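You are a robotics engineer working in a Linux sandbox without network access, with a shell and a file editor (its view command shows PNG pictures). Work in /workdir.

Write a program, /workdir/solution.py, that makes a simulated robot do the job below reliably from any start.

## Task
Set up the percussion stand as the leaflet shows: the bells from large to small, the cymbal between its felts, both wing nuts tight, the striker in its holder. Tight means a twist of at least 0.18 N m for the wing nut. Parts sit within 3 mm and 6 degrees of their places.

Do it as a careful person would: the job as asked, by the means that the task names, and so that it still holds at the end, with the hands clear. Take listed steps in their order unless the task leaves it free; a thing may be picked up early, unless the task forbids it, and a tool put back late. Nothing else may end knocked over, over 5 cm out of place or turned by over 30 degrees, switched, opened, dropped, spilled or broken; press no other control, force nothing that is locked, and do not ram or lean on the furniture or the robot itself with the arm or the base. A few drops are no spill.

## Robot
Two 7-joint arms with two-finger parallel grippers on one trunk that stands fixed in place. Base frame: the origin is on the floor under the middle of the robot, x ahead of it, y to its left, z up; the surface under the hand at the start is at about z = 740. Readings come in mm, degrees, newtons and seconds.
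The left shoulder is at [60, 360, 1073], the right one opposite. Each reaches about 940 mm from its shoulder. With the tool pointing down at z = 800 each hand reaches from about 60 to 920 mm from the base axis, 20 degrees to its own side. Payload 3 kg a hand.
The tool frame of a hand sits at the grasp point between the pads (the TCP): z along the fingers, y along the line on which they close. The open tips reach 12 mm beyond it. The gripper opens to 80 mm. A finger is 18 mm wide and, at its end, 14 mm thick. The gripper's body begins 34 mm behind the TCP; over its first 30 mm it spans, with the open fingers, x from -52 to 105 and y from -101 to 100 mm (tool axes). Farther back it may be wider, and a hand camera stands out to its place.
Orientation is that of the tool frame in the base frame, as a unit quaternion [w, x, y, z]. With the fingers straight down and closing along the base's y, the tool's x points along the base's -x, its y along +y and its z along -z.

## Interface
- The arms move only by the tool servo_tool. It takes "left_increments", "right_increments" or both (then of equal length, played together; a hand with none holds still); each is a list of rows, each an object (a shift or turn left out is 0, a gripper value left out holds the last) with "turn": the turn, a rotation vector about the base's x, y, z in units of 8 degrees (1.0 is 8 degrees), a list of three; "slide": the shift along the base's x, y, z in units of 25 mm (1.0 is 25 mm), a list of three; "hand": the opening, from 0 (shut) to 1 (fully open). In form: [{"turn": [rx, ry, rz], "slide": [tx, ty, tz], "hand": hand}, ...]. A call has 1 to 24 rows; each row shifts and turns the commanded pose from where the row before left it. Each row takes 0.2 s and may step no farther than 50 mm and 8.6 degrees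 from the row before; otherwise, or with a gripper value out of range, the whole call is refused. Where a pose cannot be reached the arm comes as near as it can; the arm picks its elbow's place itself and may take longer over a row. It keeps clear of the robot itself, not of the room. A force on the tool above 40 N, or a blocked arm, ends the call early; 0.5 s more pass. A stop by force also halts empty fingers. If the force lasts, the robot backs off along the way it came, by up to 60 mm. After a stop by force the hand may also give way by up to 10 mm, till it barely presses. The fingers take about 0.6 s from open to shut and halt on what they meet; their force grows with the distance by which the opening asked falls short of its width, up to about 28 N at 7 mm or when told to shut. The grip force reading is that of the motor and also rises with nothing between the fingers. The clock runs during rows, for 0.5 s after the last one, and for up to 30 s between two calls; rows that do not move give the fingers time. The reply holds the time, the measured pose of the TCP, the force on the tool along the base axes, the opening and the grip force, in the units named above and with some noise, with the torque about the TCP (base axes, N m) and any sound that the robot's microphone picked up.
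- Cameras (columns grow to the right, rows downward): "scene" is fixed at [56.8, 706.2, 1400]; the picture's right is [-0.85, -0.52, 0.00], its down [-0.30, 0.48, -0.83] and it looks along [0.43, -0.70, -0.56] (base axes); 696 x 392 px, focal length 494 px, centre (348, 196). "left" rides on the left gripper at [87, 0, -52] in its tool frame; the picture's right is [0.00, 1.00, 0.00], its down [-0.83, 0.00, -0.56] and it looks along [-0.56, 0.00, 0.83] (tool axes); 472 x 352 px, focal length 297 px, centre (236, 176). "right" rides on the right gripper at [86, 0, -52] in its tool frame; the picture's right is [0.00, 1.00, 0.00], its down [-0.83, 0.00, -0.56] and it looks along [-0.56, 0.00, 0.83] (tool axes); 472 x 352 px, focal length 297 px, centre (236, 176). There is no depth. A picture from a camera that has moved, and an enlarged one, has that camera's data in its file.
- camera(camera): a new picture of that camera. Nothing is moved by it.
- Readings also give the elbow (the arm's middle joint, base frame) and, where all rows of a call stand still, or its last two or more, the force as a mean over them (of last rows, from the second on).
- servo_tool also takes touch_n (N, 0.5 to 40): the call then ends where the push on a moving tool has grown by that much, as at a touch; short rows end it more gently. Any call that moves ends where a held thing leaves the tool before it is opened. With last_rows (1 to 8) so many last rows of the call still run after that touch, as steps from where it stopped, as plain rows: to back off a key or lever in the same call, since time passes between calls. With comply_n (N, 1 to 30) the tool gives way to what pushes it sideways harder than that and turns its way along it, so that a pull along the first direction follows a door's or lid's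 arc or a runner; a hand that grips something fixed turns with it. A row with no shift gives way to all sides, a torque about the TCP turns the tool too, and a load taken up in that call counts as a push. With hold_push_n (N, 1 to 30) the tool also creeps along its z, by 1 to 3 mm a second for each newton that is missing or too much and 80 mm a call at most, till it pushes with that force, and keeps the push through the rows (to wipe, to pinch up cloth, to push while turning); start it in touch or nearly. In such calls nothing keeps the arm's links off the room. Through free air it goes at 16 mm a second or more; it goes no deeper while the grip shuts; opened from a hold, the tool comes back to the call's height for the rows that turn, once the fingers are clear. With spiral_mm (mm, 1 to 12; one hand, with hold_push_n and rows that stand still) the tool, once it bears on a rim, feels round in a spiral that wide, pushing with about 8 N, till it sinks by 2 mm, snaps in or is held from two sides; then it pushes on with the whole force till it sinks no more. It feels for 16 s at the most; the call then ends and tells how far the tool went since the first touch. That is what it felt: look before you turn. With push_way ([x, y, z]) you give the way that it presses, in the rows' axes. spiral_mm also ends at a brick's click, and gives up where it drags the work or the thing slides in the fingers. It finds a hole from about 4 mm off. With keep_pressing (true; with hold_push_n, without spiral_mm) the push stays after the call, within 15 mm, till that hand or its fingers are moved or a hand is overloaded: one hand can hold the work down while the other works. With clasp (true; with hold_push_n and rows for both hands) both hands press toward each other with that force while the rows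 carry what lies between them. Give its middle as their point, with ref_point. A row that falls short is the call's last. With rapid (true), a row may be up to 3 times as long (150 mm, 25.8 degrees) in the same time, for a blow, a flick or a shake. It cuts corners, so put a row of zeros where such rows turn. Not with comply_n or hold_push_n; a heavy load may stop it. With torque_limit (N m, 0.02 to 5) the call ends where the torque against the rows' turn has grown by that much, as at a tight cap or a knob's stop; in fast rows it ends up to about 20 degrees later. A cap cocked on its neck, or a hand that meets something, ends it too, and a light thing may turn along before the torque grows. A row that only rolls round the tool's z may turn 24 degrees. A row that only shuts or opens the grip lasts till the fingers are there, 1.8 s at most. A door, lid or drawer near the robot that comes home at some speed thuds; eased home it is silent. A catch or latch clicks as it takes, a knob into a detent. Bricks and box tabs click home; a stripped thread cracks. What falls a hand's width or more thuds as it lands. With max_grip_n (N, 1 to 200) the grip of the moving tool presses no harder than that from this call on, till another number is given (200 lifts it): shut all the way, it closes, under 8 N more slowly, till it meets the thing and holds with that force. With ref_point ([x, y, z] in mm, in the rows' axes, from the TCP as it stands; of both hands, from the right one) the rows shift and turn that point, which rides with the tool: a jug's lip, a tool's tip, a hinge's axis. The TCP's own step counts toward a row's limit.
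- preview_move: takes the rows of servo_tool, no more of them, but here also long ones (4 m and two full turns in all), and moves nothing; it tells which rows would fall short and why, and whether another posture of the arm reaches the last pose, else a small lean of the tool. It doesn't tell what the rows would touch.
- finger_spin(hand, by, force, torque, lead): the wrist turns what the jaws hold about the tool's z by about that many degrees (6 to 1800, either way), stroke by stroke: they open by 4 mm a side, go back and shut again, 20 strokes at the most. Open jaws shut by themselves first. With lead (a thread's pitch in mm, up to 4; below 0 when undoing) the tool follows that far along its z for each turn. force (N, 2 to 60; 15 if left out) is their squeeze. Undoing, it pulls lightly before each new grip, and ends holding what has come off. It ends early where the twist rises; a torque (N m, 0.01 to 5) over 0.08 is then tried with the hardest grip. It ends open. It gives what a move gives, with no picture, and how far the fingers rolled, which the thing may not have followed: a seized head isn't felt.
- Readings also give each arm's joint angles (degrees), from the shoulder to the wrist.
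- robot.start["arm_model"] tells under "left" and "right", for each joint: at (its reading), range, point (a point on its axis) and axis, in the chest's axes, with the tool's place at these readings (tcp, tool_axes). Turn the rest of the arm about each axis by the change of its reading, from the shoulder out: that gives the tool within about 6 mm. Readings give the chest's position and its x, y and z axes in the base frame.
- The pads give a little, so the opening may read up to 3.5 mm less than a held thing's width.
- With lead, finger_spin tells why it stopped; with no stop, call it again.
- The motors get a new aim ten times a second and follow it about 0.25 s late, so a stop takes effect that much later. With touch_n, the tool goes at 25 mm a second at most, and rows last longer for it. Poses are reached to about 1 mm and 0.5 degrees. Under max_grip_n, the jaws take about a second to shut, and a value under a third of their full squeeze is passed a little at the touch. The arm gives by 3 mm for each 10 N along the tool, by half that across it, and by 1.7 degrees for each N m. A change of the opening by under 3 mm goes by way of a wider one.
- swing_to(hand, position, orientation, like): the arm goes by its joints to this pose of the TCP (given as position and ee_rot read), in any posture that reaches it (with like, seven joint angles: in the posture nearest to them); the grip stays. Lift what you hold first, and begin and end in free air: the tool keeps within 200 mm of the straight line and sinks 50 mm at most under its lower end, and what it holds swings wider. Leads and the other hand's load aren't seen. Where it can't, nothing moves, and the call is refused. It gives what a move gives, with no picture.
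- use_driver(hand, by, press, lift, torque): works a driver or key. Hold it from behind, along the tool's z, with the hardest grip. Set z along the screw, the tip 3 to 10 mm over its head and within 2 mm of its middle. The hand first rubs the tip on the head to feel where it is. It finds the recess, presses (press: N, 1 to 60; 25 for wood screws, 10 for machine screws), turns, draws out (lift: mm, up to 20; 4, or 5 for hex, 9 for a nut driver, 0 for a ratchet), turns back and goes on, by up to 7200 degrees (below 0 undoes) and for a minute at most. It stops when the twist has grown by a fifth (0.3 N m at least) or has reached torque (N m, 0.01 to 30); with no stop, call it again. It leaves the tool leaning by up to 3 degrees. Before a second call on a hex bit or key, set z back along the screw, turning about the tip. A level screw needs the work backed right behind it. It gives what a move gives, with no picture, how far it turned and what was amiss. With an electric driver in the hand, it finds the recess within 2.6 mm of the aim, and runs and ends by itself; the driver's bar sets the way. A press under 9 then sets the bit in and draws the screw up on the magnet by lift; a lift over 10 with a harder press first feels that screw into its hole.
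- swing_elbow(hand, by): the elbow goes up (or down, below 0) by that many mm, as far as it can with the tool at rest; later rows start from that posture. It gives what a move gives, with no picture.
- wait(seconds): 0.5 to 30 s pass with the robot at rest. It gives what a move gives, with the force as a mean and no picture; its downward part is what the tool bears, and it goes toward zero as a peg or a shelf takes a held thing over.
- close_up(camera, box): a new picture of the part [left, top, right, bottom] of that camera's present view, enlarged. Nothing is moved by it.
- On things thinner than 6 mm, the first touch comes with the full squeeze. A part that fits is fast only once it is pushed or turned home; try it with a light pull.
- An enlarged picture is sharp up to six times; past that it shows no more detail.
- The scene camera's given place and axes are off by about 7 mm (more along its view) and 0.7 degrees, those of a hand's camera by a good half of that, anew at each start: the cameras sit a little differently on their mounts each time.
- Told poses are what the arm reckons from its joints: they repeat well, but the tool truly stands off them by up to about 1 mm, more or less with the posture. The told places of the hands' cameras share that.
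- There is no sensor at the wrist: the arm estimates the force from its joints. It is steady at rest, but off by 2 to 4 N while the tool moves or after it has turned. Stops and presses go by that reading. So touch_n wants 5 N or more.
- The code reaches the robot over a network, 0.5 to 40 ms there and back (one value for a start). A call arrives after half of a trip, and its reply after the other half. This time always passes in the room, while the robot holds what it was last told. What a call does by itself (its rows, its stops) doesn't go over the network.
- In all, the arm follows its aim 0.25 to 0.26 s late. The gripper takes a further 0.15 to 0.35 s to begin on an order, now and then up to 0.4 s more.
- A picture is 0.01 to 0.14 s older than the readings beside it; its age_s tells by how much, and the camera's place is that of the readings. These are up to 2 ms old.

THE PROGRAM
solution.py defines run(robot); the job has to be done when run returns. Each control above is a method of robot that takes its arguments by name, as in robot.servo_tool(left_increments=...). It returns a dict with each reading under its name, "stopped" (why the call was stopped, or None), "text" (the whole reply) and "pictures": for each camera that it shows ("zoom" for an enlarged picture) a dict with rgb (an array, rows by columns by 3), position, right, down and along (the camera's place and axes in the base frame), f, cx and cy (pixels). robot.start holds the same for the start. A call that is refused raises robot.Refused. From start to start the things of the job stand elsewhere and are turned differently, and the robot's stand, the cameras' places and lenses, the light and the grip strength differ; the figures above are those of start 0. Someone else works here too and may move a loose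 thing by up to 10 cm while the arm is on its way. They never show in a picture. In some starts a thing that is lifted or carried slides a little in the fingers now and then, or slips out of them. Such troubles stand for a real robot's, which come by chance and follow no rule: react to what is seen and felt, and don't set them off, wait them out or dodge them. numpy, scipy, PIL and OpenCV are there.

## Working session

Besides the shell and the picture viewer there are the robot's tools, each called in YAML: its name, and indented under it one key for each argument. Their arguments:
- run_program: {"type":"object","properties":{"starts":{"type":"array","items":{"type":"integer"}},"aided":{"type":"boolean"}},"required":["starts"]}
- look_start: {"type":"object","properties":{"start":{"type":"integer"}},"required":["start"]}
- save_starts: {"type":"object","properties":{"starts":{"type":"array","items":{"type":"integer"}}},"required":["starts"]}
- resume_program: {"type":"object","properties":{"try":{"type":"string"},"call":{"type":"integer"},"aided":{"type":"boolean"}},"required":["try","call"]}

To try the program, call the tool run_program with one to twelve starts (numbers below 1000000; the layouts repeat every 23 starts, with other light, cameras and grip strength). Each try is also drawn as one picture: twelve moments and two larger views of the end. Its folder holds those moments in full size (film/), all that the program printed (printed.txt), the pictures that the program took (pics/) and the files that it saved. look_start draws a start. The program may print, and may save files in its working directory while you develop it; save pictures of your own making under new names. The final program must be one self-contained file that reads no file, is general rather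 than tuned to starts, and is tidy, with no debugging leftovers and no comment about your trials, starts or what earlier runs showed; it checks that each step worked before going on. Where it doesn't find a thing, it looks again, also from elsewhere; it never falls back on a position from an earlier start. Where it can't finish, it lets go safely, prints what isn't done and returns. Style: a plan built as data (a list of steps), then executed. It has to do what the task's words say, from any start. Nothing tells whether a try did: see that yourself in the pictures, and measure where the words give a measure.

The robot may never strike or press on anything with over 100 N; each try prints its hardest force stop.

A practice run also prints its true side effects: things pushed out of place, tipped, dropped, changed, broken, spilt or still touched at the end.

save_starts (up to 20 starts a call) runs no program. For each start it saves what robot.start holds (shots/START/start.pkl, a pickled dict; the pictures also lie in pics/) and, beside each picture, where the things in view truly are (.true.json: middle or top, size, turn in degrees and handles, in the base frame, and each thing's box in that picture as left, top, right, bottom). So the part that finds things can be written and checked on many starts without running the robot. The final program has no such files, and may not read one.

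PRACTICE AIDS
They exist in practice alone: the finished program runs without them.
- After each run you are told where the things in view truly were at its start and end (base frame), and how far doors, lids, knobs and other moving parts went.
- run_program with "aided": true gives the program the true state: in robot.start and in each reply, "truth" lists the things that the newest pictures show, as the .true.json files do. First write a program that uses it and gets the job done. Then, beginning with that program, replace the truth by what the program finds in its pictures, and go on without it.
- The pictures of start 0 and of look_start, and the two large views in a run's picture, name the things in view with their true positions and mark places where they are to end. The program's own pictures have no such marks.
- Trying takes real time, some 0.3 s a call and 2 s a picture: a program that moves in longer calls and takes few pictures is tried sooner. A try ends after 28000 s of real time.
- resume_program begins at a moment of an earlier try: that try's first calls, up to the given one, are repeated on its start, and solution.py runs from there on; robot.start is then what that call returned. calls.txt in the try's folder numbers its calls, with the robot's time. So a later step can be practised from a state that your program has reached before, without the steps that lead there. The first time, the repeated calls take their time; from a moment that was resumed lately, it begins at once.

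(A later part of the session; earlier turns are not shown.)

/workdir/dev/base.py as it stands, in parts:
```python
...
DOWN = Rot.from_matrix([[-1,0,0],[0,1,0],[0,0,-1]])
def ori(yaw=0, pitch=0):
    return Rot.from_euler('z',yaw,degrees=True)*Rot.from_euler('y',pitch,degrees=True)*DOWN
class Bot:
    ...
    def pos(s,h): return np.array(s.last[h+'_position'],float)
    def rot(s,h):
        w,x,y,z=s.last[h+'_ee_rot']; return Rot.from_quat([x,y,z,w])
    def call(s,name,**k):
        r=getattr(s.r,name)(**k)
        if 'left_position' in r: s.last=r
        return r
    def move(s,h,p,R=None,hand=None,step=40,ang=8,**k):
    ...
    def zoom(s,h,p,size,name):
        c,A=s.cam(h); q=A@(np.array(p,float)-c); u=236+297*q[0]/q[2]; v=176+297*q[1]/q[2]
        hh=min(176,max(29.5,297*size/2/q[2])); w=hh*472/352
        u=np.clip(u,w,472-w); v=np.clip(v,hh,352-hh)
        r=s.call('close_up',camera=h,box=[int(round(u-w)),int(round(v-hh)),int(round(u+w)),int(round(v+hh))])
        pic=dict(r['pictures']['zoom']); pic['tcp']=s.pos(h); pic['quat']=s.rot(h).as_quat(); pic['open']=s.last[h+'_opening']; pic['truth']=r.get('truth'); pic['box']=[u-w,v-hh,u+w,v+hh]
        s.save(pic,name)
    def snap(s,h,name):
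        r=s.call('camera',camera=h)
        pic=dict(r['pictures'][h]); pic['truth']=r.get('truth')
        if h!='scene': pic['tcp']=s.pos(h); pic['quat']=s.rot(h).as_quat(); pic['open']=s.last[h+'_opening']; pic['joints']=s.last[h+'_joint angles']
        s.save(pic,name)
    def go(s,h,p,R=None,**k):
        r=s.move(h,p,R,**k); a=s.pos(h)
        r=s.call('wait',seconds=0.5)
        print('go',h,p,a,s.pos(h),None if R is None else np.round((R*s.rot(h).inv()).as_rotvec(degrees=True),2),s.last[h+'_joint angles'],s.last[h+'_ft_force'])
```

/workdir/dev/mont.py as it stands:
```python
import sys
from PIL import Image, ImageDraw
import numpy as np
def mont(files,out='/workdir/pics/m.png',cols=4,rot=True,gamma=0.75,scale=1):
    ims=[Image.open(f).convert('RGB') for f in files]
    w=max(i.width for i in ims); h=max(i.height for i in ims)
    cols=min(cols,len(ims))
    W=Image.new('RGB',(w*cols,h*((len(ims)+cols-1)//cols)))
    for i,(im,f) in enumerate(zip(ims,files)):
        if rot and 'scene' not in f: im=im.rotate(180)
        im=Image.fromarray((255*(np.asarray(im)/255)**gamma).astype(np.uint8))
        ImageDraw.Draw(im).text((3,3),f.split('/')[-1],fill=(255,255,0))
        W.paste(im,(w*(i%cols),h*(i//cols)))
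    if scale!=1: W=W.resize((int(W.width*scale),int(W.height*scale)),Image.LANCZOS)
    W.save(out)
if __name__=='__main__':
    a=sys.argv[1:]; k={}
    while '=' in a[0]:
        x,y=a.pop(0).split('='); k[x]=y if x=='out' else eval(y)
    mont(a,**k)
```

View /workdir/pics/m.png

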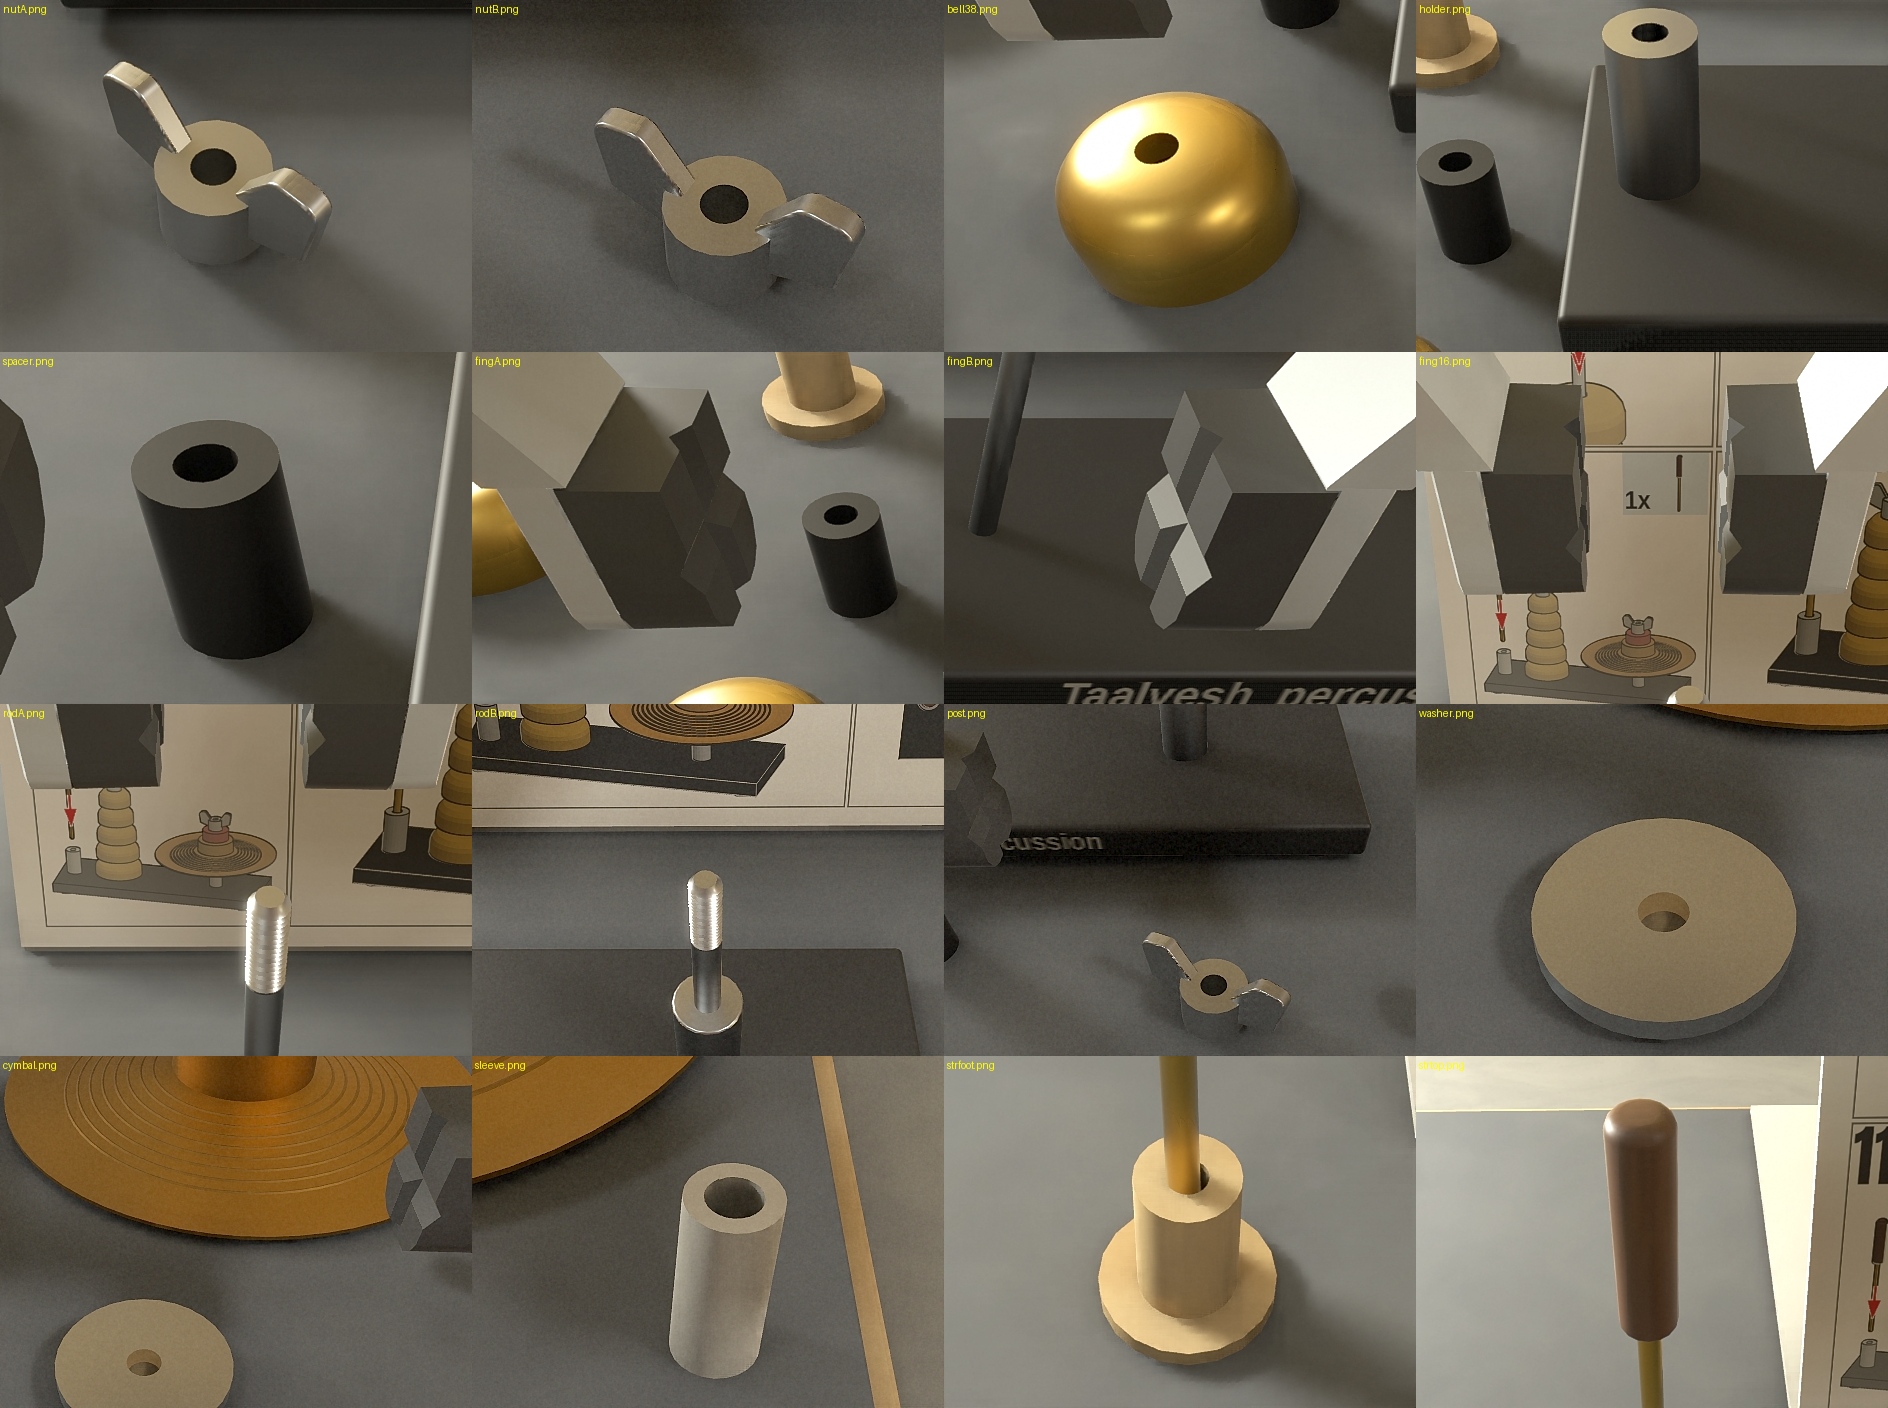

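View /workdir/pics/m2.png

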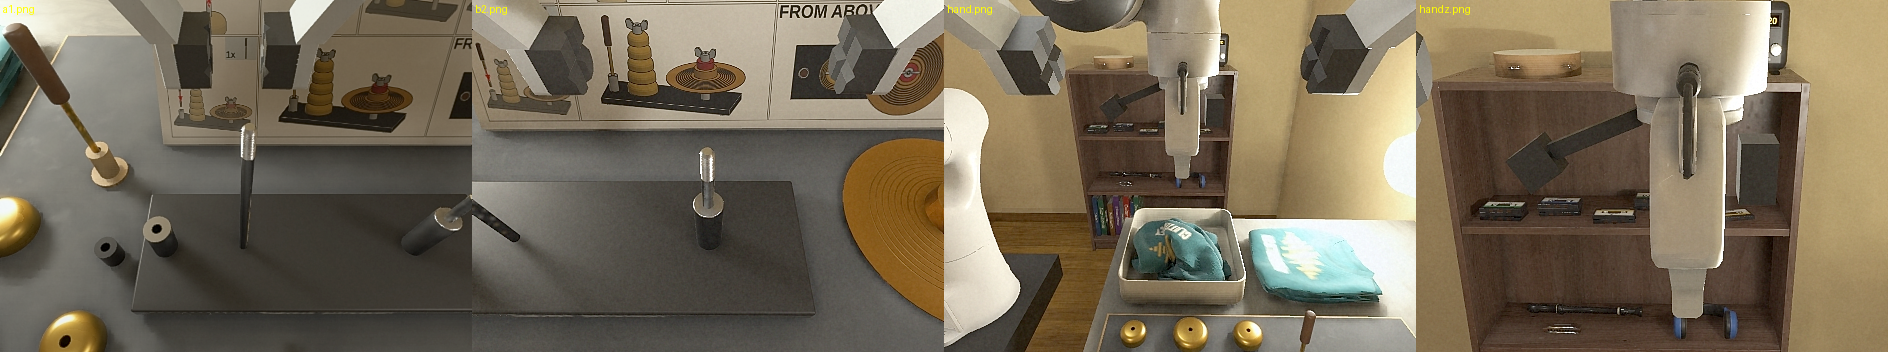

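```bash
cd /workdir; head -8 runs/005_start0/printed.txt; cat > dev/ba.py <<'EOF'
import pickle, numpy as np, cv2, sys, itertools, time
from scipy.spatial.transform import Rotation as Rot
from scipy.optimize import least_squares
def load(f):
    p=pickle.load(open(f,'rb')); p['A']=np.array([p['right'],p['down'],p['along']]); p['c']=np.array(p['position']); return p
def match(P):
    sift=cv2.SIFT_create(contrastThreshold=0.02,enable_precise_upscale=True)
    F=[]
    for p in P:
        g=cv2.cvtColor(p['rgb'],cv2.COLOR_RGB2GRAY)
        k,d=sift.detectAndCompute(g,None); F.append((np.array([x.pt for x in k]),d,np.array([x.size for x in k])))
    M=[]
    for i,j in itertools.combinations(range(len(P)),2):
        m=cv2.BFMatcher().knnMatch(F[i][1],F[j][1],k=2)
        for a,b in m:
            if a.distance<.75*b.distance and F[i][2][a.queryIdx]<12: M.append((i,j,*F[i][0][a.queryIdx],*F[j][0][a.trainIdx]))
    return np.array(M)
def res(x,P,M,off=0.5):
    dR=Rot.from_rotvec(x[:3],degrees=True).as_matrix()
    A=np.array([dR@p['A'] for p in P]); C=np.array([p['c']+x[3:6]@p['A'] for p in P])
    K=np.array([[p['f'],p['cx'],p['cy']] for p in P])
    def ray(i,uv):
        n=(uv+off-K[i,1:])/(K[i,:1]*(1+x[6]/100)); n=n*(1+x[7]/100*(n**2).sum(1,keepdims=True))
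        d=np.einsum('nk,nkj->nj',np.c_[n,np.ones(len(n))],A[i]); return d/np.linalg.norm(d,axis=1,keepdims=True)
    i=M[:,0].astype(int); j=M[:,1].astype(int)
    a=ray(i,M[:,2:4]); b=ray(j,M[:,4:6]); t=C[j]-C[i]
    e=np.einsum('nk,nk->n',np.cross(a,b),t)
    return 297*e/np.sqrt((np.cross(a,t)**2).sum(1)+(np.cross(b,t)**2).sum(1))
if __name__=='__main__':
    P=[load(f'runs/005_start0/{n}.pkl') for n in [f'cal{i}' for i in range(8)]+['a0','a1','a2']]
    for p in P[:4]:
        R=Rot.from_quat(p['quat']); print(R.inv().apply(p['c']-p['tcp']).round(2), R.inv().apply(p['A']).round(4).tolist(),p['f'])
    M=match(P); print(len(M))
    for free in ([0,0],[1,0],[1,1]):
      for sel in (range(11),range(8),range(3,11)):
        MM=M[np.isin(M[:,0],sel)&np.isin(M[:,1],sel)]
        x=np.zeros(8); w=np.array([1/.5]*3+[1/5]*3+[1/2 if free[0] else 1e3,1/5 if free[1] else 1e3])*.3
        for th in (8,2,1):
            m=MM[np.abs(res(x,P,MM))<th*1.5]
            s=least_squares(lambda x:np.r_[res(x,P,m),x*w],x,loss='soft_l1',f_scale=th/4); x=s.x
        r=res(x,P,m); print(free,sel,len(m),x.round(2),r.std().round(3),(np.sqrt(np.diag(np.linalg.inv(s.jac.T@s.jac)))*r.std()).round(2))
EOF
python3 dev/ba.py; python3 -c "
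import pickle,numpy as np
from scipy.spatial.transform import Rotation as Rot
for s in range(8):
    d=pickle.load(open(f'shots/{s}/start.pkl','rb'))
    for h in ('left','right'):
        p=d['pictures'][h]; w,x,y,z=d[h+'_ee_rot']; R=Rot.from_quat([x,y,z,w]).inv()
        print(s,h,R.apply(p['position']-np.array(d[h+'_position'])).round(1),R.apply(p['along']).round(3),R.apply(p['right']).round(3),p['f'],p['rgb'].shape,p['rgb'].mean((0,1)).round())
"
```

```text
go right [450, -400, 1050] [ 448.8 -400.6 1049.6] [ 449.1 -400.3 1050.4] [-0.11 -0.11  0.11] [0.0, -26.2, -5.7, 148.4, -2.9, 57.9, -3.5] [1.2, -0.5, -0.8]
go left [480, 60, 1050] [ 480.    60.2 1049.5] [ 479.7   60.2 1050.1] [ 0.14 -0.19  0.08] [17.6, 14.3, 12.6, 102.0, 13.7, 93.9, 27.8] [2.0, -1.6, -1.7]
go left [480, 160, 1050] [ 480.   160.4 1050.4] [ 480.1  160.1 1050.2] [-0.11  0.39  0.03] [12.2, 6.8, 8.5, 111.5, 10.4, 93.6, 18.6] [0.2, -2.7, -2.1]
go left [400, 60, 1000] [399.6  60.4 999.9] [ 399.9   60.  1000.1] [ 0.09  0.02 -0.24] [21.1, -7.1, 18.0, 136.1, 10.0, 58.8, 33.1] [1.2, -2.1, -0.9]
go left [480, 60, 950] [479.9  60.2 950. ] [479.9  60.3 949.7] [-0.23 -0.23  0.23] [19.0, 4.7, 16.6, 132.5, -2.0, 43.4, 36.7] [-0.5, -0.3, 1.0]
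go left [480, 60, 950] [480.7  60.1 949.4] [480.6  60.1 949.5] [ 0.04  0.11 -0.08] [16.9, 4.6, 18.6, 132.7, -2.1, 42.8, -7.9] [-0.6, 2.5, -2.5]
go left [480, 60, 950] [479.8  59.6 950.6] [479.8  59.6 950.5] [ 0.    0.   -0.16] [14.9, 4.6, 20.7, 132.7, -2.3, 43.0, -52.7] [-0.6, 5.4, -4.8]
go left [480, 60, 950] [479.8  60.3 949.5] [479.9  60.3 949.5] [-0.04  0.11  0.08] [12.9, 4.7, 22.7, 132.8, -2.8, 42.8, -97.5] [-2.2, 8.7, -4.5]
[ 87.38   0.41 -51.74] [[0.0004, 1.0, -0.0001], [-0.8261, 0.0002, -0.5635], [-0.5635, 0.0003, 0.8261]] 296.6
[ 87.51   0.55 -51.82] [[-0.0005, 1.0, -0.0004], [-0.8267, -0.0007, -0.5625], [-0.5627, 0.0001, 0.8268]] 296.6
[ 87.44   0.61 -52.03] [[-0.0005, 1.0, -0.0002], [-0.8264, -0.0006, -0.563], [-0.563, -0.0001, 0.8264]] 296.6
[ 87.61   0.46 -52.45] [[0.0009, 1.0, -0.0006], [-0.8271, 0.0005, -0.5621], [-0.5621, 0.001, 0.8271]] 296.6
1473
[0, 0] range(0, 11) 656 [-0.12  0.08 -0.17 -0.06  1.47  1.55  0.    0.  ] 0.476 [0.04 0.03 0.03 0.17 0.35 0.36 0.   0.  ]
[0, 0] range(0, 8) 394 [-0.2   0.14  0.    0.67  1.86  1.27  0.   -0.  ] 0.455 [0.05 0.05 0.05 0.31 0.41 0.47 0.   0.  ]
[0, 0] range(3, 11) 346 [-0.16  0.3  -0.31  0.88  3.85 -1.53  0.   -0.  ] 0.43 [0.06 0.06 0.05 0.32 4.09 5.99 0.   0.  ]
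[1, 0] range(0, 11) 655 [-0.05  0.08 -0.16 -0.1   1.02  0.67  0.41  0.  ] 0.468 [0.06 0.03 0.03 0.15 0.39 0.62 0.23 0.  ]
[1, 0] range(0, 8) 395 [-0.12  0.14 -0.01  0.64  1.38 -0.06  0.56  0.  ] 0.452 [0.08 0.05 0.05 0.32 0.52 1.01 0.39 0.  ]
[1, 0] range(3, 11) 345 [-0.16  0.22 -0.31  0.27  5.5  -4.16  0.15  0.  ] 0.421 [0.08 0.05 0.05 0.22 5.32 7.56 0.4  0.  ]
[1, 1] range(0, 11) 655 [-0.03  0.08 -0.16 -0.1   0.93  0.76  0.47  0.22] 0.467 [0.06 0.03 0.03 0.15 0.41 0.63 0.25 0.28]
[1, 1] range(0, 8) 395 [-0.11  0.14 -0.01  0.64  1.34 -0.04  0.58  0.06] 0.452 [0.09 0.05 0.06 0.32 0.55 1.03 0.4  0.37]
[1, 1] range(3, 11) 346 [-0.15  0.21 -0.3   0.25  5.73 -4.52  0.15  0.11] 0.429 [0.1  0.05 0.05 0.22 5.57 7.92 0.41 0.36]
0 left [ 87.5   0.5 -52.3] [-0.564  0.     0.826] [-0.001  1.    -0.001] 296.6 (352, 472, 3) [124. 125. 107.]
0 right [ 87.7  -0.4 -51.6] [-0.564  0.002  0.826] [ 0.001  1.    -0.001] 296.6 (352, 472, 3) [87. 79. 64.]
1 left [ 87.2   1.2 -52.5] [-0.562  0.     0.827] [0.001 1.    0.   ] 296.6 (352, 472, 3) [100.  99.  84.]
1 right [ 87.6   0.3 -51.5] [-0.561  0.001  0.828] [ 0.001  1.    -0.   ] 296.6 (352, 472, 3) [97. 89. 73.]
2 left [ 84.9   0.3 -52.1] [-0.563  0.     0.827] [0.001 1.    0.001] 296.6 (352, 472, 3) [110. 104.  86.]
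2 right [ 85.8   0.6 -51.5] [-0.564  0.001  0.826] [ 0.002  1.    -0.   ] 296.6 (352, 472, 3) [96. 82. 67.]
3 left [ 87.4   0.5 -52.2] [-0.562 -0.     0.827] [-0.  1.  0.] 296.6 (352, 472, 3) [97. 92. 77.]
3 right [ 87.4  -0.9 -51.6] [-0.563  0.001  0.827] [ 0.     1.    -0.001] 296.6 (352, 472, 3) [82. 72. 58.]
4 left [ 85.6  -0.5 -52.3] [-0.562  0.     0.827] [0.001 1.    0.   ] 296.6 (352, 472, 3) [102. 100.  86.]
4 right [ 85.5   0.4 -51.6] [-0.562 -0.001  0.827] [0.    1.    0.001] 296.6 (352, 472, 3) [83. 74. 63.]
5 left [ 86.1  -0.9 -52.2] [-0.561 -0.002  0.828] [-0.001  1.     0.001] 296.6 (352, 472, 3) [82. 73. 60.]
5 right [ 85.7  -1.  -51.6] [-0.561 -0.     0.828] [0.001 1.    0.001] 296.6 (352, 472, 3) [72. 65. 56.]
6 left [ 85.3   0.  -52.3] [-0.563 -0.001  0.826] [-0.001  1.     0.   ] 296.6 (352, 472, 3) [89. 88. 76.]
6 right [ 85.3   1.  -51.2] [-0.564 -0.001  0.826] [-0.     1.     0.001] 296.6 (352, 472, 3) [78. 70. 62.]
7 left [ 86.4   1.3 -52.2] [-0.563 -0.001  0.827] [0.    1.    0.001] 296.6 (352, 472, 3) [121. 114.  96.]
7 right [ 87.5   0.8 -51.5] [-0.562 -0.001  0.827] [-0.001  1.     0.   ] 296.6 (352, 472, 3) [84. 76. 64.]
```

```bash
cd /workdir; python3 -c "
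import pickle,glob
seen={}
for f in sorted(glob.glob('runs/005_start0/*.pkl')):
    p=pickle.load(open(f,'rb'))
    print(f.split('/')[-1],len(p['truth']),end='; ')
    for t in p['truth']: seen[(t['name'],tuple(t.get('centre',t.get('top',[0]))))]=t
for k,t in seen.items():
    if not any(x in k[0] for x in ('spacer','cup bell','felt')): print(t)
import json
for f in sorted(glob.glob('shots/*/pics/*.true.json')):
    for t in json.load(open(f))['things']:
        if not any(x in t['name'] for x in ('spacer','cup bell','felt','washer','sleeve','cymbal','striker')): print(f,t)
"
```

```text
a0.pkl 16; a1.pkl 16; a2.pkl 16; b0.pkl 16; b1.pkl 16; b2.pkl 16; bell38.pkl 16; cal0.pkl 16; cal1.pkl 16; cal2.pkl 16; cal3.pkl 16; cal4.pkl 16; cal5.pkl 16; cal6.pkl 16; cal7.pkl 16; cymbal.pkl 16; felt.pkl 16; fing16.pkl 16; fingA.pkl 16; fingB.pkl 16; hand.pkl 16; handz.pkl 16; holder.pkl 16; nutA.pkl 16; nutB.pkl 16; post.pkl 16; rodA.pkl 16; rodB.pkl 16; sleeve.pkl 16; spacer.pkl 16; strfoot.pkl 16; strtop.pkl 16; washer.pkl 16; {'name': 'seat washer', 'centre': [440.0, -170.0, 754.0], 'size': [36.0, 36.0, 4.0], 'yaw': 90.0, 'tilt': 0, 'foot_top_z': [752.0, 756.0]}
{'name': 'cymbal sleeve', 'centre': [462.0, -266.0, 760.0], 'size': [12.0, 12.0, 25.0], 'yaw': -64.0, 'tilt': 0, 'foot_top_z': [748.0, 773.0]}
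{'name': 'china cymbal', 'centre': [560.0, -202.0, 760.0], 'size': [150.0, 146.0, 24.0], 'yaw': 90.0, 'tilt': 0, 'foot_top_z': [748.0, 772.0]}
{'name': 'bell striker', 'centre': [614.0, 217.0, 820.0], 'size': [13.0, 13.0, 135.0], 'yaw': 90.0, 'tilt': 2, 'foot_top_z': [752.0, 887.0]}
shots/25/pics/000_left.true.json {'name': 'wing nut', 'centre': [635.0, 30.0, 759.0], 'size': [39.0, 17.0, 22.0], 'yaw': 110.0, 'tilt': 0, 'foot_top_z': [748.0, 770.0], 'box': [0, 139, 21, 154]}
shots/25/pics/000_right.true.json {'name': 'wing nut', 'centre': [635.0, 30.0, 759.0], 'size': [39.0, 17.0, 22.0], 'yaw': 110.0, 'tilt': 0, 'foot_top_z': [748.0, 770.0], 'box': [397, 34, 443, 56]}
shots/25/pics/000_scene.true.json {'name': 'wing nut', 'centre': [635.0, 30.0, 759.0], 'size': [39.0, 17.0, 22.0], 'yaw': 110.0, 'tilt': 0, 'foot_top_z': [748.0, 770.0], 'box': [353, 197, 366, 213]}
```

```bash
cd /workdir/runs/005_start0; python3 ../../dev/mont.py rot=False cal{0,1,2,3,4,5,6,7}.png a1.png a2.png b2.png b0.png
```

```text
(no output)
```

View /workdir/pics/m.png

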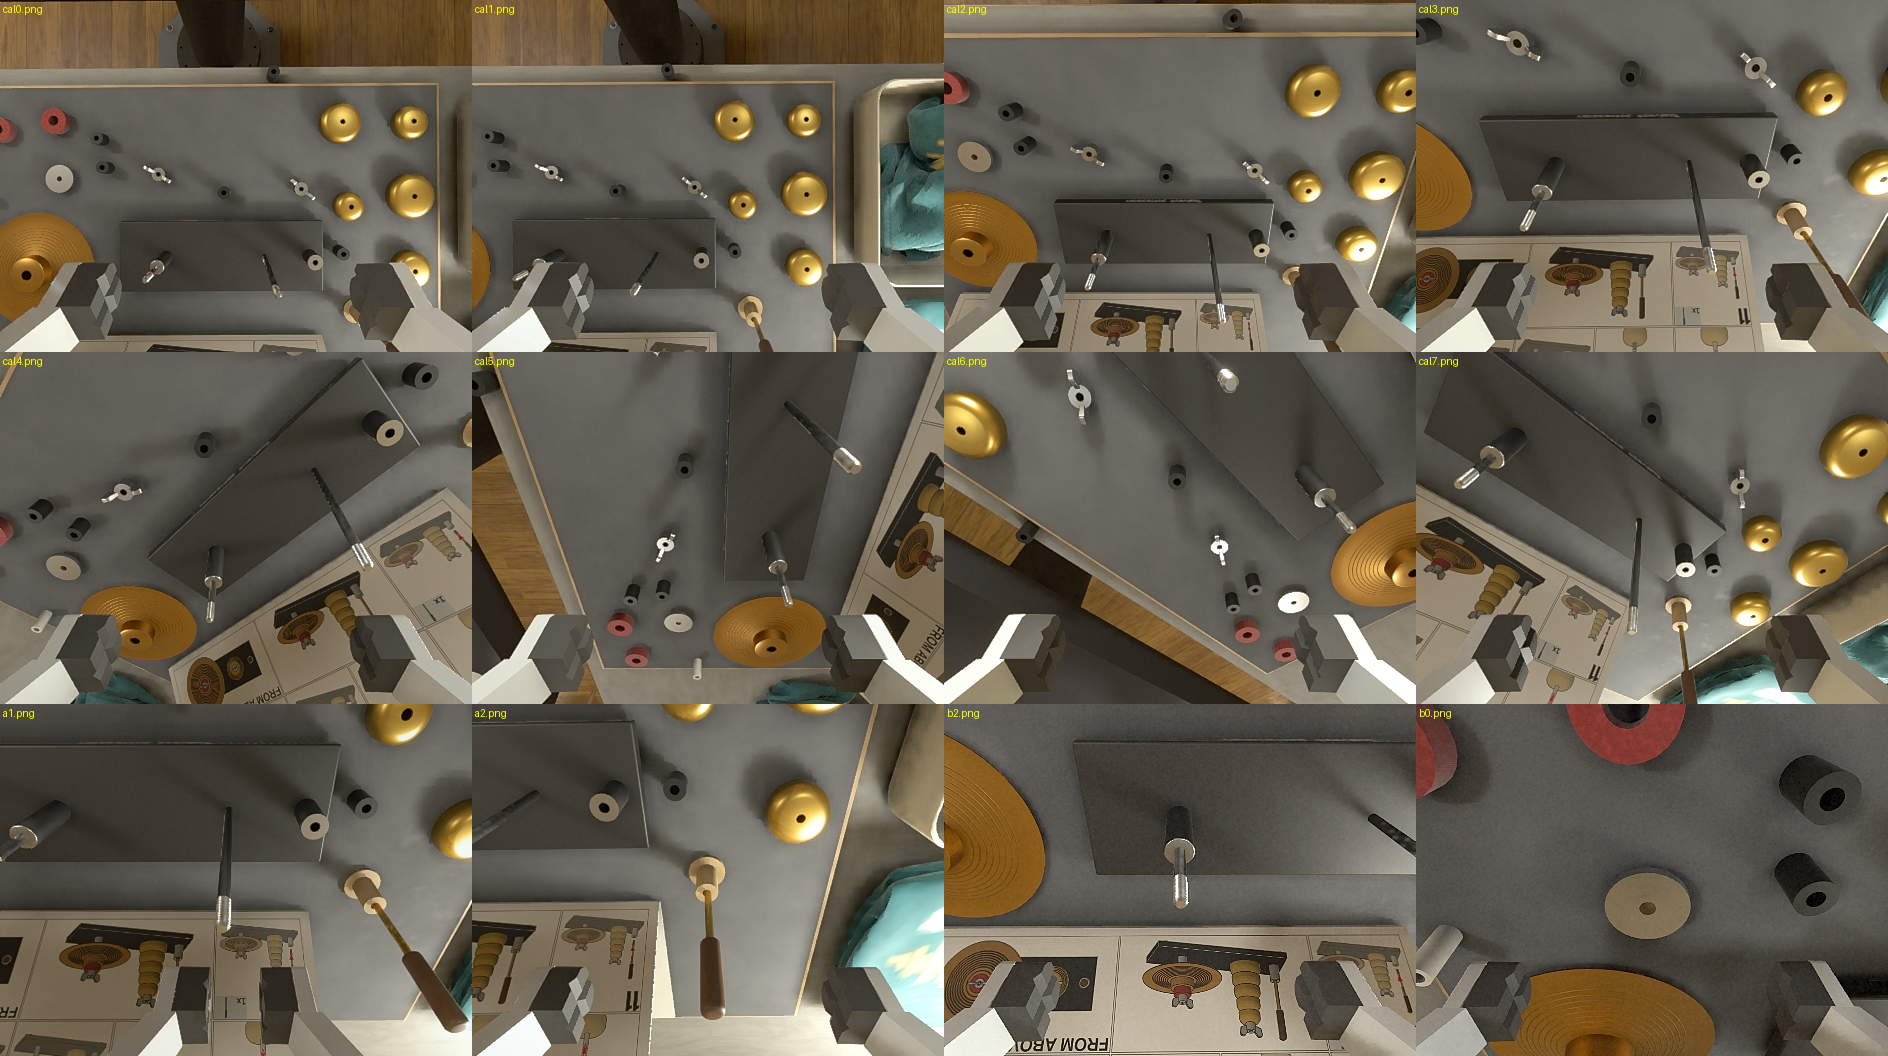

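```bash
cd /workdir; cat > dev/tri.py <<'EOF'
import sys; sys.path.insert(0,'dev')
from ba import *
names=[f'cal{i}' for i in range(8)]+['a1','a2','b2','b0']
P=[load(f'runs/005_start0/{n}.pkl') for n in names]
X=np.array([-0.12,0.08,-0.17,-0.06,1.47,1.55])
def ray(u,v):
    i=int(u//472)+4*int(v//352); p=P[i]; x=X if i<10 else X*0
    A=Rot.from_rotvec(x[:3],degrees=True).as_matrix()@p['A']; c=p['c']+x[3:]@p['A']
    d=np.array([(u%472+.5-236)/p['f'],(v%352+.5-176)/p['f'],1])@A; return c,d/np.linalg.norm(d)
def tri(*pts):
    M=np.zeros((3,3)); b=np.zeros(3); R=[ray(*q) for q in pts]
    for c,d in R: Q=np.eye(3)-np.outer(d,d); M+=Q; b+=Q@c
    x=np.linalg.solve(M,b); return x.round(1),[round(np.linalg.norm(np.cross(x-c,d)),1) for c,d in R]
def onz(q,z):
    c,d=ray(*q); return (c+d*(z-c[2])/d[2]).round(1)
if __name__=='__main__':
  np.set_printoptions(suppress=True,legacy='1.25')
  print('holder',tri((315,262),(701,260),(1261,250),(1758,179),(390,432),(1685,569),(315,826),(603,807)))
  print('rodA foot',tri((1689,162),(314,468),(787,403),(1638,520),(229,809),(537,793)))
  print('rodA tip',tri((279,295),(634,292),(1222,320),(1712,268),(368,563),(854,466),(1632,630),(224,926)))
  print('shoulder',tri((1541,192),(213,581),(778,567),(1324,497),(1492,457),(22,835)))
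  print('rodB tip',tri((1524,227),(210,618),(788,603),(1351,528),(1461,483)))
  print('nutA',tri((301,188),(694,187),(1254,170),(1755,68),(1079,397),(1740,485)))
  print('nutB',tri((158,174),(551,172),(1089,154),(1517,43),(123,492),(665,544),(1219,547)))
  print('bell38',tri((351,207),(743,205),(1308,189),(1827,97),(1764,540)))
  print('bell48',tri((806,269),(1360,246),(1752,616),(800,818)))
  print('cym',tri((26,275),(968,253),(134,640),(771,649)))
  print('corner fl',tri((1776,116),(340,745),(634,722)),'bl',tri((321,861),(647,847),(420,446)),'fr',tri((1480,120),(148,556),(725,580)),'br',tri((1502,198),(804,580),(1384,483)))
  print('mat',onz((437,85),748),onz((797,1015),748),onz((603,668),748),'table edge',onz((400,66),740))
  print('leaflet left bottom',onz((306,911),748),onz((659,901),748),'right',onz((168,667),748))
  print('strk holder top',tri((375,903),(707,892),(1803,231)),'top',tri((455,1022),(713,1008)),'handle low',tri((413,962),(711,941)))
  print('bin',onz((880,95),810),onz((880,250),810),onz((856,110),740))
  for z in (15,10,5): print('post foot',onz((1554,165),748+z),onz((1179,815),748+z))
  # leaflet plane
  PP=P[:10]; M=match(PP); r=res(np.r_[X,0,0],PP,M); M=M[abs(r)<.7]
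  pts=np.array([tri((m[2]+472*(m[0]%4),m[3]+352*(m[0]//4)),(m[4]+472*(m[1]%4),m[5]+352*(m[1]//4)))[0] for m in M])
  q=pts[(pts[:,0]>650)&(pts[:,0]<850)&(pts[:,1]>-200)&(pts[:,1]<170)&(pts[:,2]>750)&(pts[:,2]<1050)]
  s=least_squares(lambda a:q[:,0]-a[0]-a[1]*(q[:,2]-748)-a[2]*q[:,1],[660,.5,0],loss='cauchy'); print(s.x,len(q))
  for n,uv in (('000_right',(217,352)),('000_right',(222,90))):
    import json; p=json.load(open(f'start0/pics/{n}.json')); A=np.array([p['right'],p['down'],p['along']]); c=np.array(p['position']); d=np.array([(uv[0]-236)/296.6,(uv[1]-176)/296.6,1])@A
    nn=np.array([1,-s.x[2],-s.x[1]]); t=(s.x[0]-748*s.x[1]-nn@c)/(nn@d); print(c+t*d)
  p=json.load(open(f'shots/6/pics/000_scene.json')); A=np.array([p['right'],p['down'],p['along']]); c=np.array(p['position'])-[50,100,0]
  for uv in ((66,107),(208,99)):
    d=np.array([(uv[0]-p['cx'])/p['f'],(uv[1]-p['cy'])/p['f'],1])@A; t=(s.x[0]-748*s.x[1]-nn@c)/(nn@d); print(c+t*d)
EOF
python3 dev/tri.py
```

```text
holder (array([539.6, 152.6, 792.9]), [0.3, 0.1, 0.2, 0.2, 0.8, 0.2, 0.2, 0.4])
rodA foot (array([540. ,  96.3, 762.1]), [0.5, 1.1, 0.4, 1.1, 0.3, 0.2])
rodA tip (array([540. ,  96.7, 885.9]), [0.5, 0.4, 0.4, 0.4, 0.8, 0.4, 0.6, 0.5])
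shoulder (array([539.9, -29. , 807.5]), [0.6, 0.4, 0.4, 0.6, 0.3, 0.9])
rodB tip (array([539.9, -28.7, 848.4]), [0.4, 0.2, 0.4, 0.4, 0.4])
nutA (array([454.7, 143.3, 761.1]), [0.5, 0.7, 0.3, 0.3, 0.4, 0.3])
nutB (array([435.4, -38.9, 761.8]), [0.6, 0.0, 0.4, 0.1, 0.1, 0.2, 0.3])
bell38 (array([478.2, 206.1, 763.6]), [0.4, 0.6, 1.1, 0.2, 0.8])
bell48 (array([559.8, 286.2, 763.4]), [0.8, 2.5, 1.6, 0.8])
cym (array([ 560.3, -200.2,  773.2]), [0.7, 0.8, 0.6, 0.3])
corner fl (array([496.8, 170.7, 757.5]), [0.1, 0.1, 0.1]) bl (array([582.3, 169.7, 765.8]), [0.5, 0.2, 0.6]) fr (array([497.2, -88. , 760.3]), [0.3, 1.8, 2.0]) br (array([587.7, -96. , 754.7]), [0.8, 1.5, 1.4])
mat [319.5 325.9 748. ] [841.7 332.1 748. ] [ 319.1 -285.8  748. ] table edge [291.2 281.7 740. ]
leaflet left bottom [649.7 170.6 748. ] [649.6 170.  748. ] right [ 649.6 -255.   748. ]
strk holder top (array([613.7, 216.4, 781.1]), [0.7, 1.1, 0.6]) top (array([612.5, 219.1, 883.5]), [0.0, 0.0]) handle low (array([613. , 218.4, 839.6]), [2.1, 2.1])
bin [351.7 352.7 810. ] [524.3 352.9 810. ] [353.5 361.1 740. ]
post foot [542.1 -31.1 763. ] [530.5 -31.9 763. ]
post foot [545.1 -33.  758. ] [532.5 -31.9 758. ]
post foot [548.2 -35.  753. ] [534.6 -31.9 753. ]
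[641.92219407   0.57148019  -0.00106902] 284
[ 786.18176276 -250.92762337  999.96205482]
[ 639.26414178 -252.33890352  742.8767997 ]
[ 793.93344216  197.04721677 1014.36425695]
[ 792.83743119 -207.52843864 1011.68960575]
```

```bash
cd /workdir; cat dev/base.py > solution.py; cat >> solution.py <<'EOF'
def run(robot):
    b=Bot(robot); L='left'
    np.set_printoptions(suppress=True,precision=2)
    def show(t):
        l=b.last; print(t,b.pos(L),(b.rot(L)*DOWN.inv()).as_rotvec(degrees=True),l['left_opening'],l['left_grip_force'],l['left_ft_force'],l['left_wrist_torque'],l['stopped'],[x for x in l['text'].split('\n') if not x.startswith(('left','right','chest','time'))])
    def rows(rs,**k): b.call('servo_tool',left_increments=rs,**k)
    def tr(n): print([ (t['centre'],t['tilt']) for t in b.call('camera',camera='left')['truth'] if n in t['name']])
    b.go('right',[450,-400,1050],ori())
    b.go(L,[540,96.5,930],ori())
    for i in range(3): rows([{}]); show('zero')
    for i in range(6): rows([{'slide':[0.3/25,0,0]}]); show('+.3x')
    for i in range(6): rows([{'slide':[-0.3/25,0,0]}]); show('-.3x')
    for i in range(4): rows([{'slide':[0,0.3/25,0]}]); show('+.3y')
    for i in range(4): rows([{'slide':[0,-0.3/25,0]}]); show('-.3y')
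    for i in range(4): rows([{'slide':[0,0,-3/25]}]*2); show('-6z')
    b.zoom(L,[540,96.5,885],40,'rod0')
    b.move(L,[459,44,930],ori(),hand=34); b.move(L,[459,44,800],ori()); b.zoom(L,[459,44,758],40,'sp0')
    b.move(L,[460.5,44,766],ori(),step=10); show('down'); b.zoom(L,[459,44,760],40,'sp1')
    rows([{'hand':0}]); show('shut'); b.zoom(L,[459,44,760],40,'sp2')
    b.move(L,[459,44,930],ori()); b.zoom(L,b.pos(L)-[0,0,6],40,'sp3')
    b.move(L,[540,96.5,930],ori()); b.move(L,[540,96.5,912],ori()); show('above'); b.zoom(L,b.pos(L)-[0,0,15],50,'sp4')
    b.move(L,[540,96.5,890],ori(),step=3,touch_n=6); show('in'); b.zoom(L,b.pos(L)-[0,0,15],50,'sp5')
    b.move(L,[540,96.5,840],ori(),step=3,touch_n=6); show('in2'); b.snap(L,'sp6')
    b.move(L,b.pos(L)+[0,0,3],ori())
    rows([{'hand':.4}]); show('open'); tr('spacer')
    b.move(L,[540,96.5,930],ori(),hand=75); b.snap(L,'sp7')
    b.move(L,[465,285,930],ori()); b.move(L,[465,285,800],ori(-60)); b.zoom(L,[465,285,757],70,'be0')
    b.move(L,[465,285,762],ori(-60),step=5,touch_n=8); show('down'); b.zoom(L,[465,285,757],70,'be1')
    b.move(L,[465,285,755],ori(-60),step=1,touch_n=6); show('touch')
    b.move(L,[465,285,761.5],ori(-60),step=5); show('up')
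    rows([{'hand':0}]); show('shut'); b.zoom(L,[465,285,757],70,'be2')
    b.move(L,[465,285,930],ori(-60)); tr('cup'); show('lift')
    b.move(L,[540,96.5,930],ori()); b.move(L,[540,96.5,915],ori()); show('above'); b.zoom(L,b.pos(L)-[0,0,15],70,'be3');  b.zoom(L,b.pos(L)-[0,0,-3],20,'be4')
    b.move(L,[540,96.5,860],ori(),step=3,touch_n=6); show('in'); b.zoom(L,b.pos(L)-[0,0,5],70,'be5')
    rows([{'hand':.9}]); show('open'); tr('cup')
    b.move(L,[540,96.5,930],ori()); b.snap(L,'be6')
EOF
```

```text
(no output)
```

run_program:
  starts: [0]
  aided: true

```text
start 0: the program ran to its end; ended at 61 s after 74 calls; force stops 0; side effects: none; picture: runs/006_start0/film.png
truly, at the start (base frame, mm): bell spacer middle [304.0, 109.0, 750.0], turned 144.0 degrees; cup bell middle [465.0, 285.0, 757.0], turned 90.0 degrees; bell spacer middle [537.0, 194.0, 758.0], turned 141.0 degrees; cup bell middle [370.0, 195.0, 757.0], turned 90.0 degrees; bell spacer middle [459.0, 44.0, 758.0], turned 170.0 degrees; cup bell middle [560.0, 285.0, 757.0], turned 90.0 degrees; bell spacer middle [426.0, -109.0, 758.0], turned -95.0 degrees; cup bell middle [370.0, 285.0, 757.0], turned 90.0 degrees; bell spacer middle [389.0, -116.0, 758.0], turned -102.0 degrees; cup bell middle [478.0, 205.0, 757.0], turned 86.0 degrees; seat washer middle [440.0, -170.0, 754.0], turned 90.0 degrees; cymbal sleeve middle [462.0, -266.0, 760.0], turned -64.0 degrees; cymbal felt middle [365.0, -175.0, 754.0], turned 90.0 degrees; china cymbal middle [560.0, -202.0, 760.0], turned 90.0 degrees; cymbal felt middle [376.0, -247.0, 754.0], turned -32.0 degrees; bell striker middle [614.0, 217.0, 820.0], turned 90.0 degrees
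truly, at the end (base frame, mm): bell spacer middle [304.0, 109.0, 750.0], turned 144.0 degrees; cup bell middle [540.0, 95.0, 772.0], turned 148.0 degrees; bell spacer middle [537.0, 194.0, 758.0], turned 141.0 degrees; cup bell middle [370.0, 195.0, 757.0], turned 90.0 degrees; bell spacer middle [480.0, 245.0, 755.0], turned 8.0 degrees; cup bell middle [560.0, 285.0, 757.0], turned 90.0 degrees; bell spacer middle [426.0, -109.0, 758.0], turned -95.0 degrees; cup bell middle [370.0, 285.0, 757.0], turned 90.0 degrees; bell spacer middle [389.0, -116.0, 758.0], turned -102.0 degrees; cup bell middle [478.0, 205.0, 757.0], turned 86.0 degrees; seat washer middle [440.0, -170.0, 754.0], turned 90.0 degrees; cymbal sleeve middle [462.0, -266.0, 760.0], turned -64.0 degrees; cymbal felt middle [365.0, -175.0, 754.0], turned 90.0 degrees; china cymbal middle [560.0, -202.0, 760.0], turned 90.0 degrees; cymbal felt middle [376.0, -247.0, 754.0], turned -32.0 degrees; bell striker middle [614.0, 217.0, 820.0], turned 90.0 degrees
 got ["stopped in row 3 (left hand): the force on the tool changed by as much as was asked; the commanded pose now lies on the row's line, as far along as the tool got"]
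open [539.3  97.1 909.5] [0.34 0.   0.  ] 32.1 0.1 [-0.6, 1.4, -0.4] [-0.09, 0.17, -0.27] None ['heard: thud']
[([304.0, 109.0, 750.0], 0), ([537.0, 194.0, 758.0], 0), ([480.0, 245.0, 755.0], 90), ([426.0, -109.0, 758.0], 0), ([389.0, -116.0, 758.0], 0)]
down [465.2 285.3 762.3] [ -0.12   0.24 -59.59] 74.5 0.0 [-0.3, -0.9, 1.0] [-0.07, 0.0, -0.05] None []
stopped stopped in row 5 (left hand): the force on the tool changed by as much as was asked; the commanded pose now lies on the row's line, as far along as the tool got
touch [465.  285.7 760.7] [  0.12  -0.12 -59.49] 74.5 0.1 [-0.3, -0.8, -0.8] [0.35, 0.08, 0.02] stopped in row 5 (left hand): the force on the tool changed by as much as was asked; the commanded pose now lies on the row's line, as far along as the tool got ["stopped in row 5 (left hand): the force on the tool changed by as much as was asked; the commanded pose now lies on the row's line, as far along as the tool got"]
up [464.7 285.  761.8] [ -0.36   0.24 -60.41] 74.5 0.1 [-0.5, 1.3, -0.9] [-0.05, -0.31, 0.06] None []
shut [465.  284.6 761.9] [ -0.36   0.24 -60.26] 56.4 28.5 [0.9, 0.9, -1.4] [0.29, 0.05, 0.03] None []
[([464.0, 285.0, 925.0], 0), ([370.0, 195.0, 757.0], 0), ([560.0, 285.0, 757.0], 0), ([370.0, 285.0, 757.0], 0), ([478.0, 205.0, 757.0], 0)]
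lift [464.8 284.8 929.6] [ -0.24   0.   -60.41] 56.4 28.0 [-0.9, 0.2, -2.4] [0.19, -0.1, 0.08] None []
above [539.4  97.  915.1] [-0.11  0.23  0.  ] 56.4 28.4 [1.1, -5.4, 0.2] [0.46, 0.06, -0.11] None []
stopped stopped in row 11 (left hand): the force on the tool changed by as much as was asked; the commanded pose now lies on the row's line, as far along as the tool got
in [540.1  97.1 887. ] [-0.11  0.23  0.  ] 56.4 28.2 [-0.4, 2.1, -0.1] [-0.04, -0.31, -0.06] stopped in row 11 (left hand): the force on the tool changed by as much as was asked; the commanded pose now lies on the row's line, as far along as the tool got ["stopped in row 11 (left hand): the force on the tool changed by as much as was asked; the commanded pose now lies on the row's line, as far along as the tool got"]
open [540.1  97.1 887. ] [-0.11  0.23  0.  ] 72.4 0.1 [-0.6, 2.2, 0.2] [-0.03, -0.32, -0.06] None []
[([540.0, 95.0, 772.0], 0), ([370.0, 195.0, 757.0], 0), ([560.0, 285.0, 757.0], 0), ([370.0, 285.0, 757.0], 0), ([478.0, 205.0, 757.0], 0)]
```

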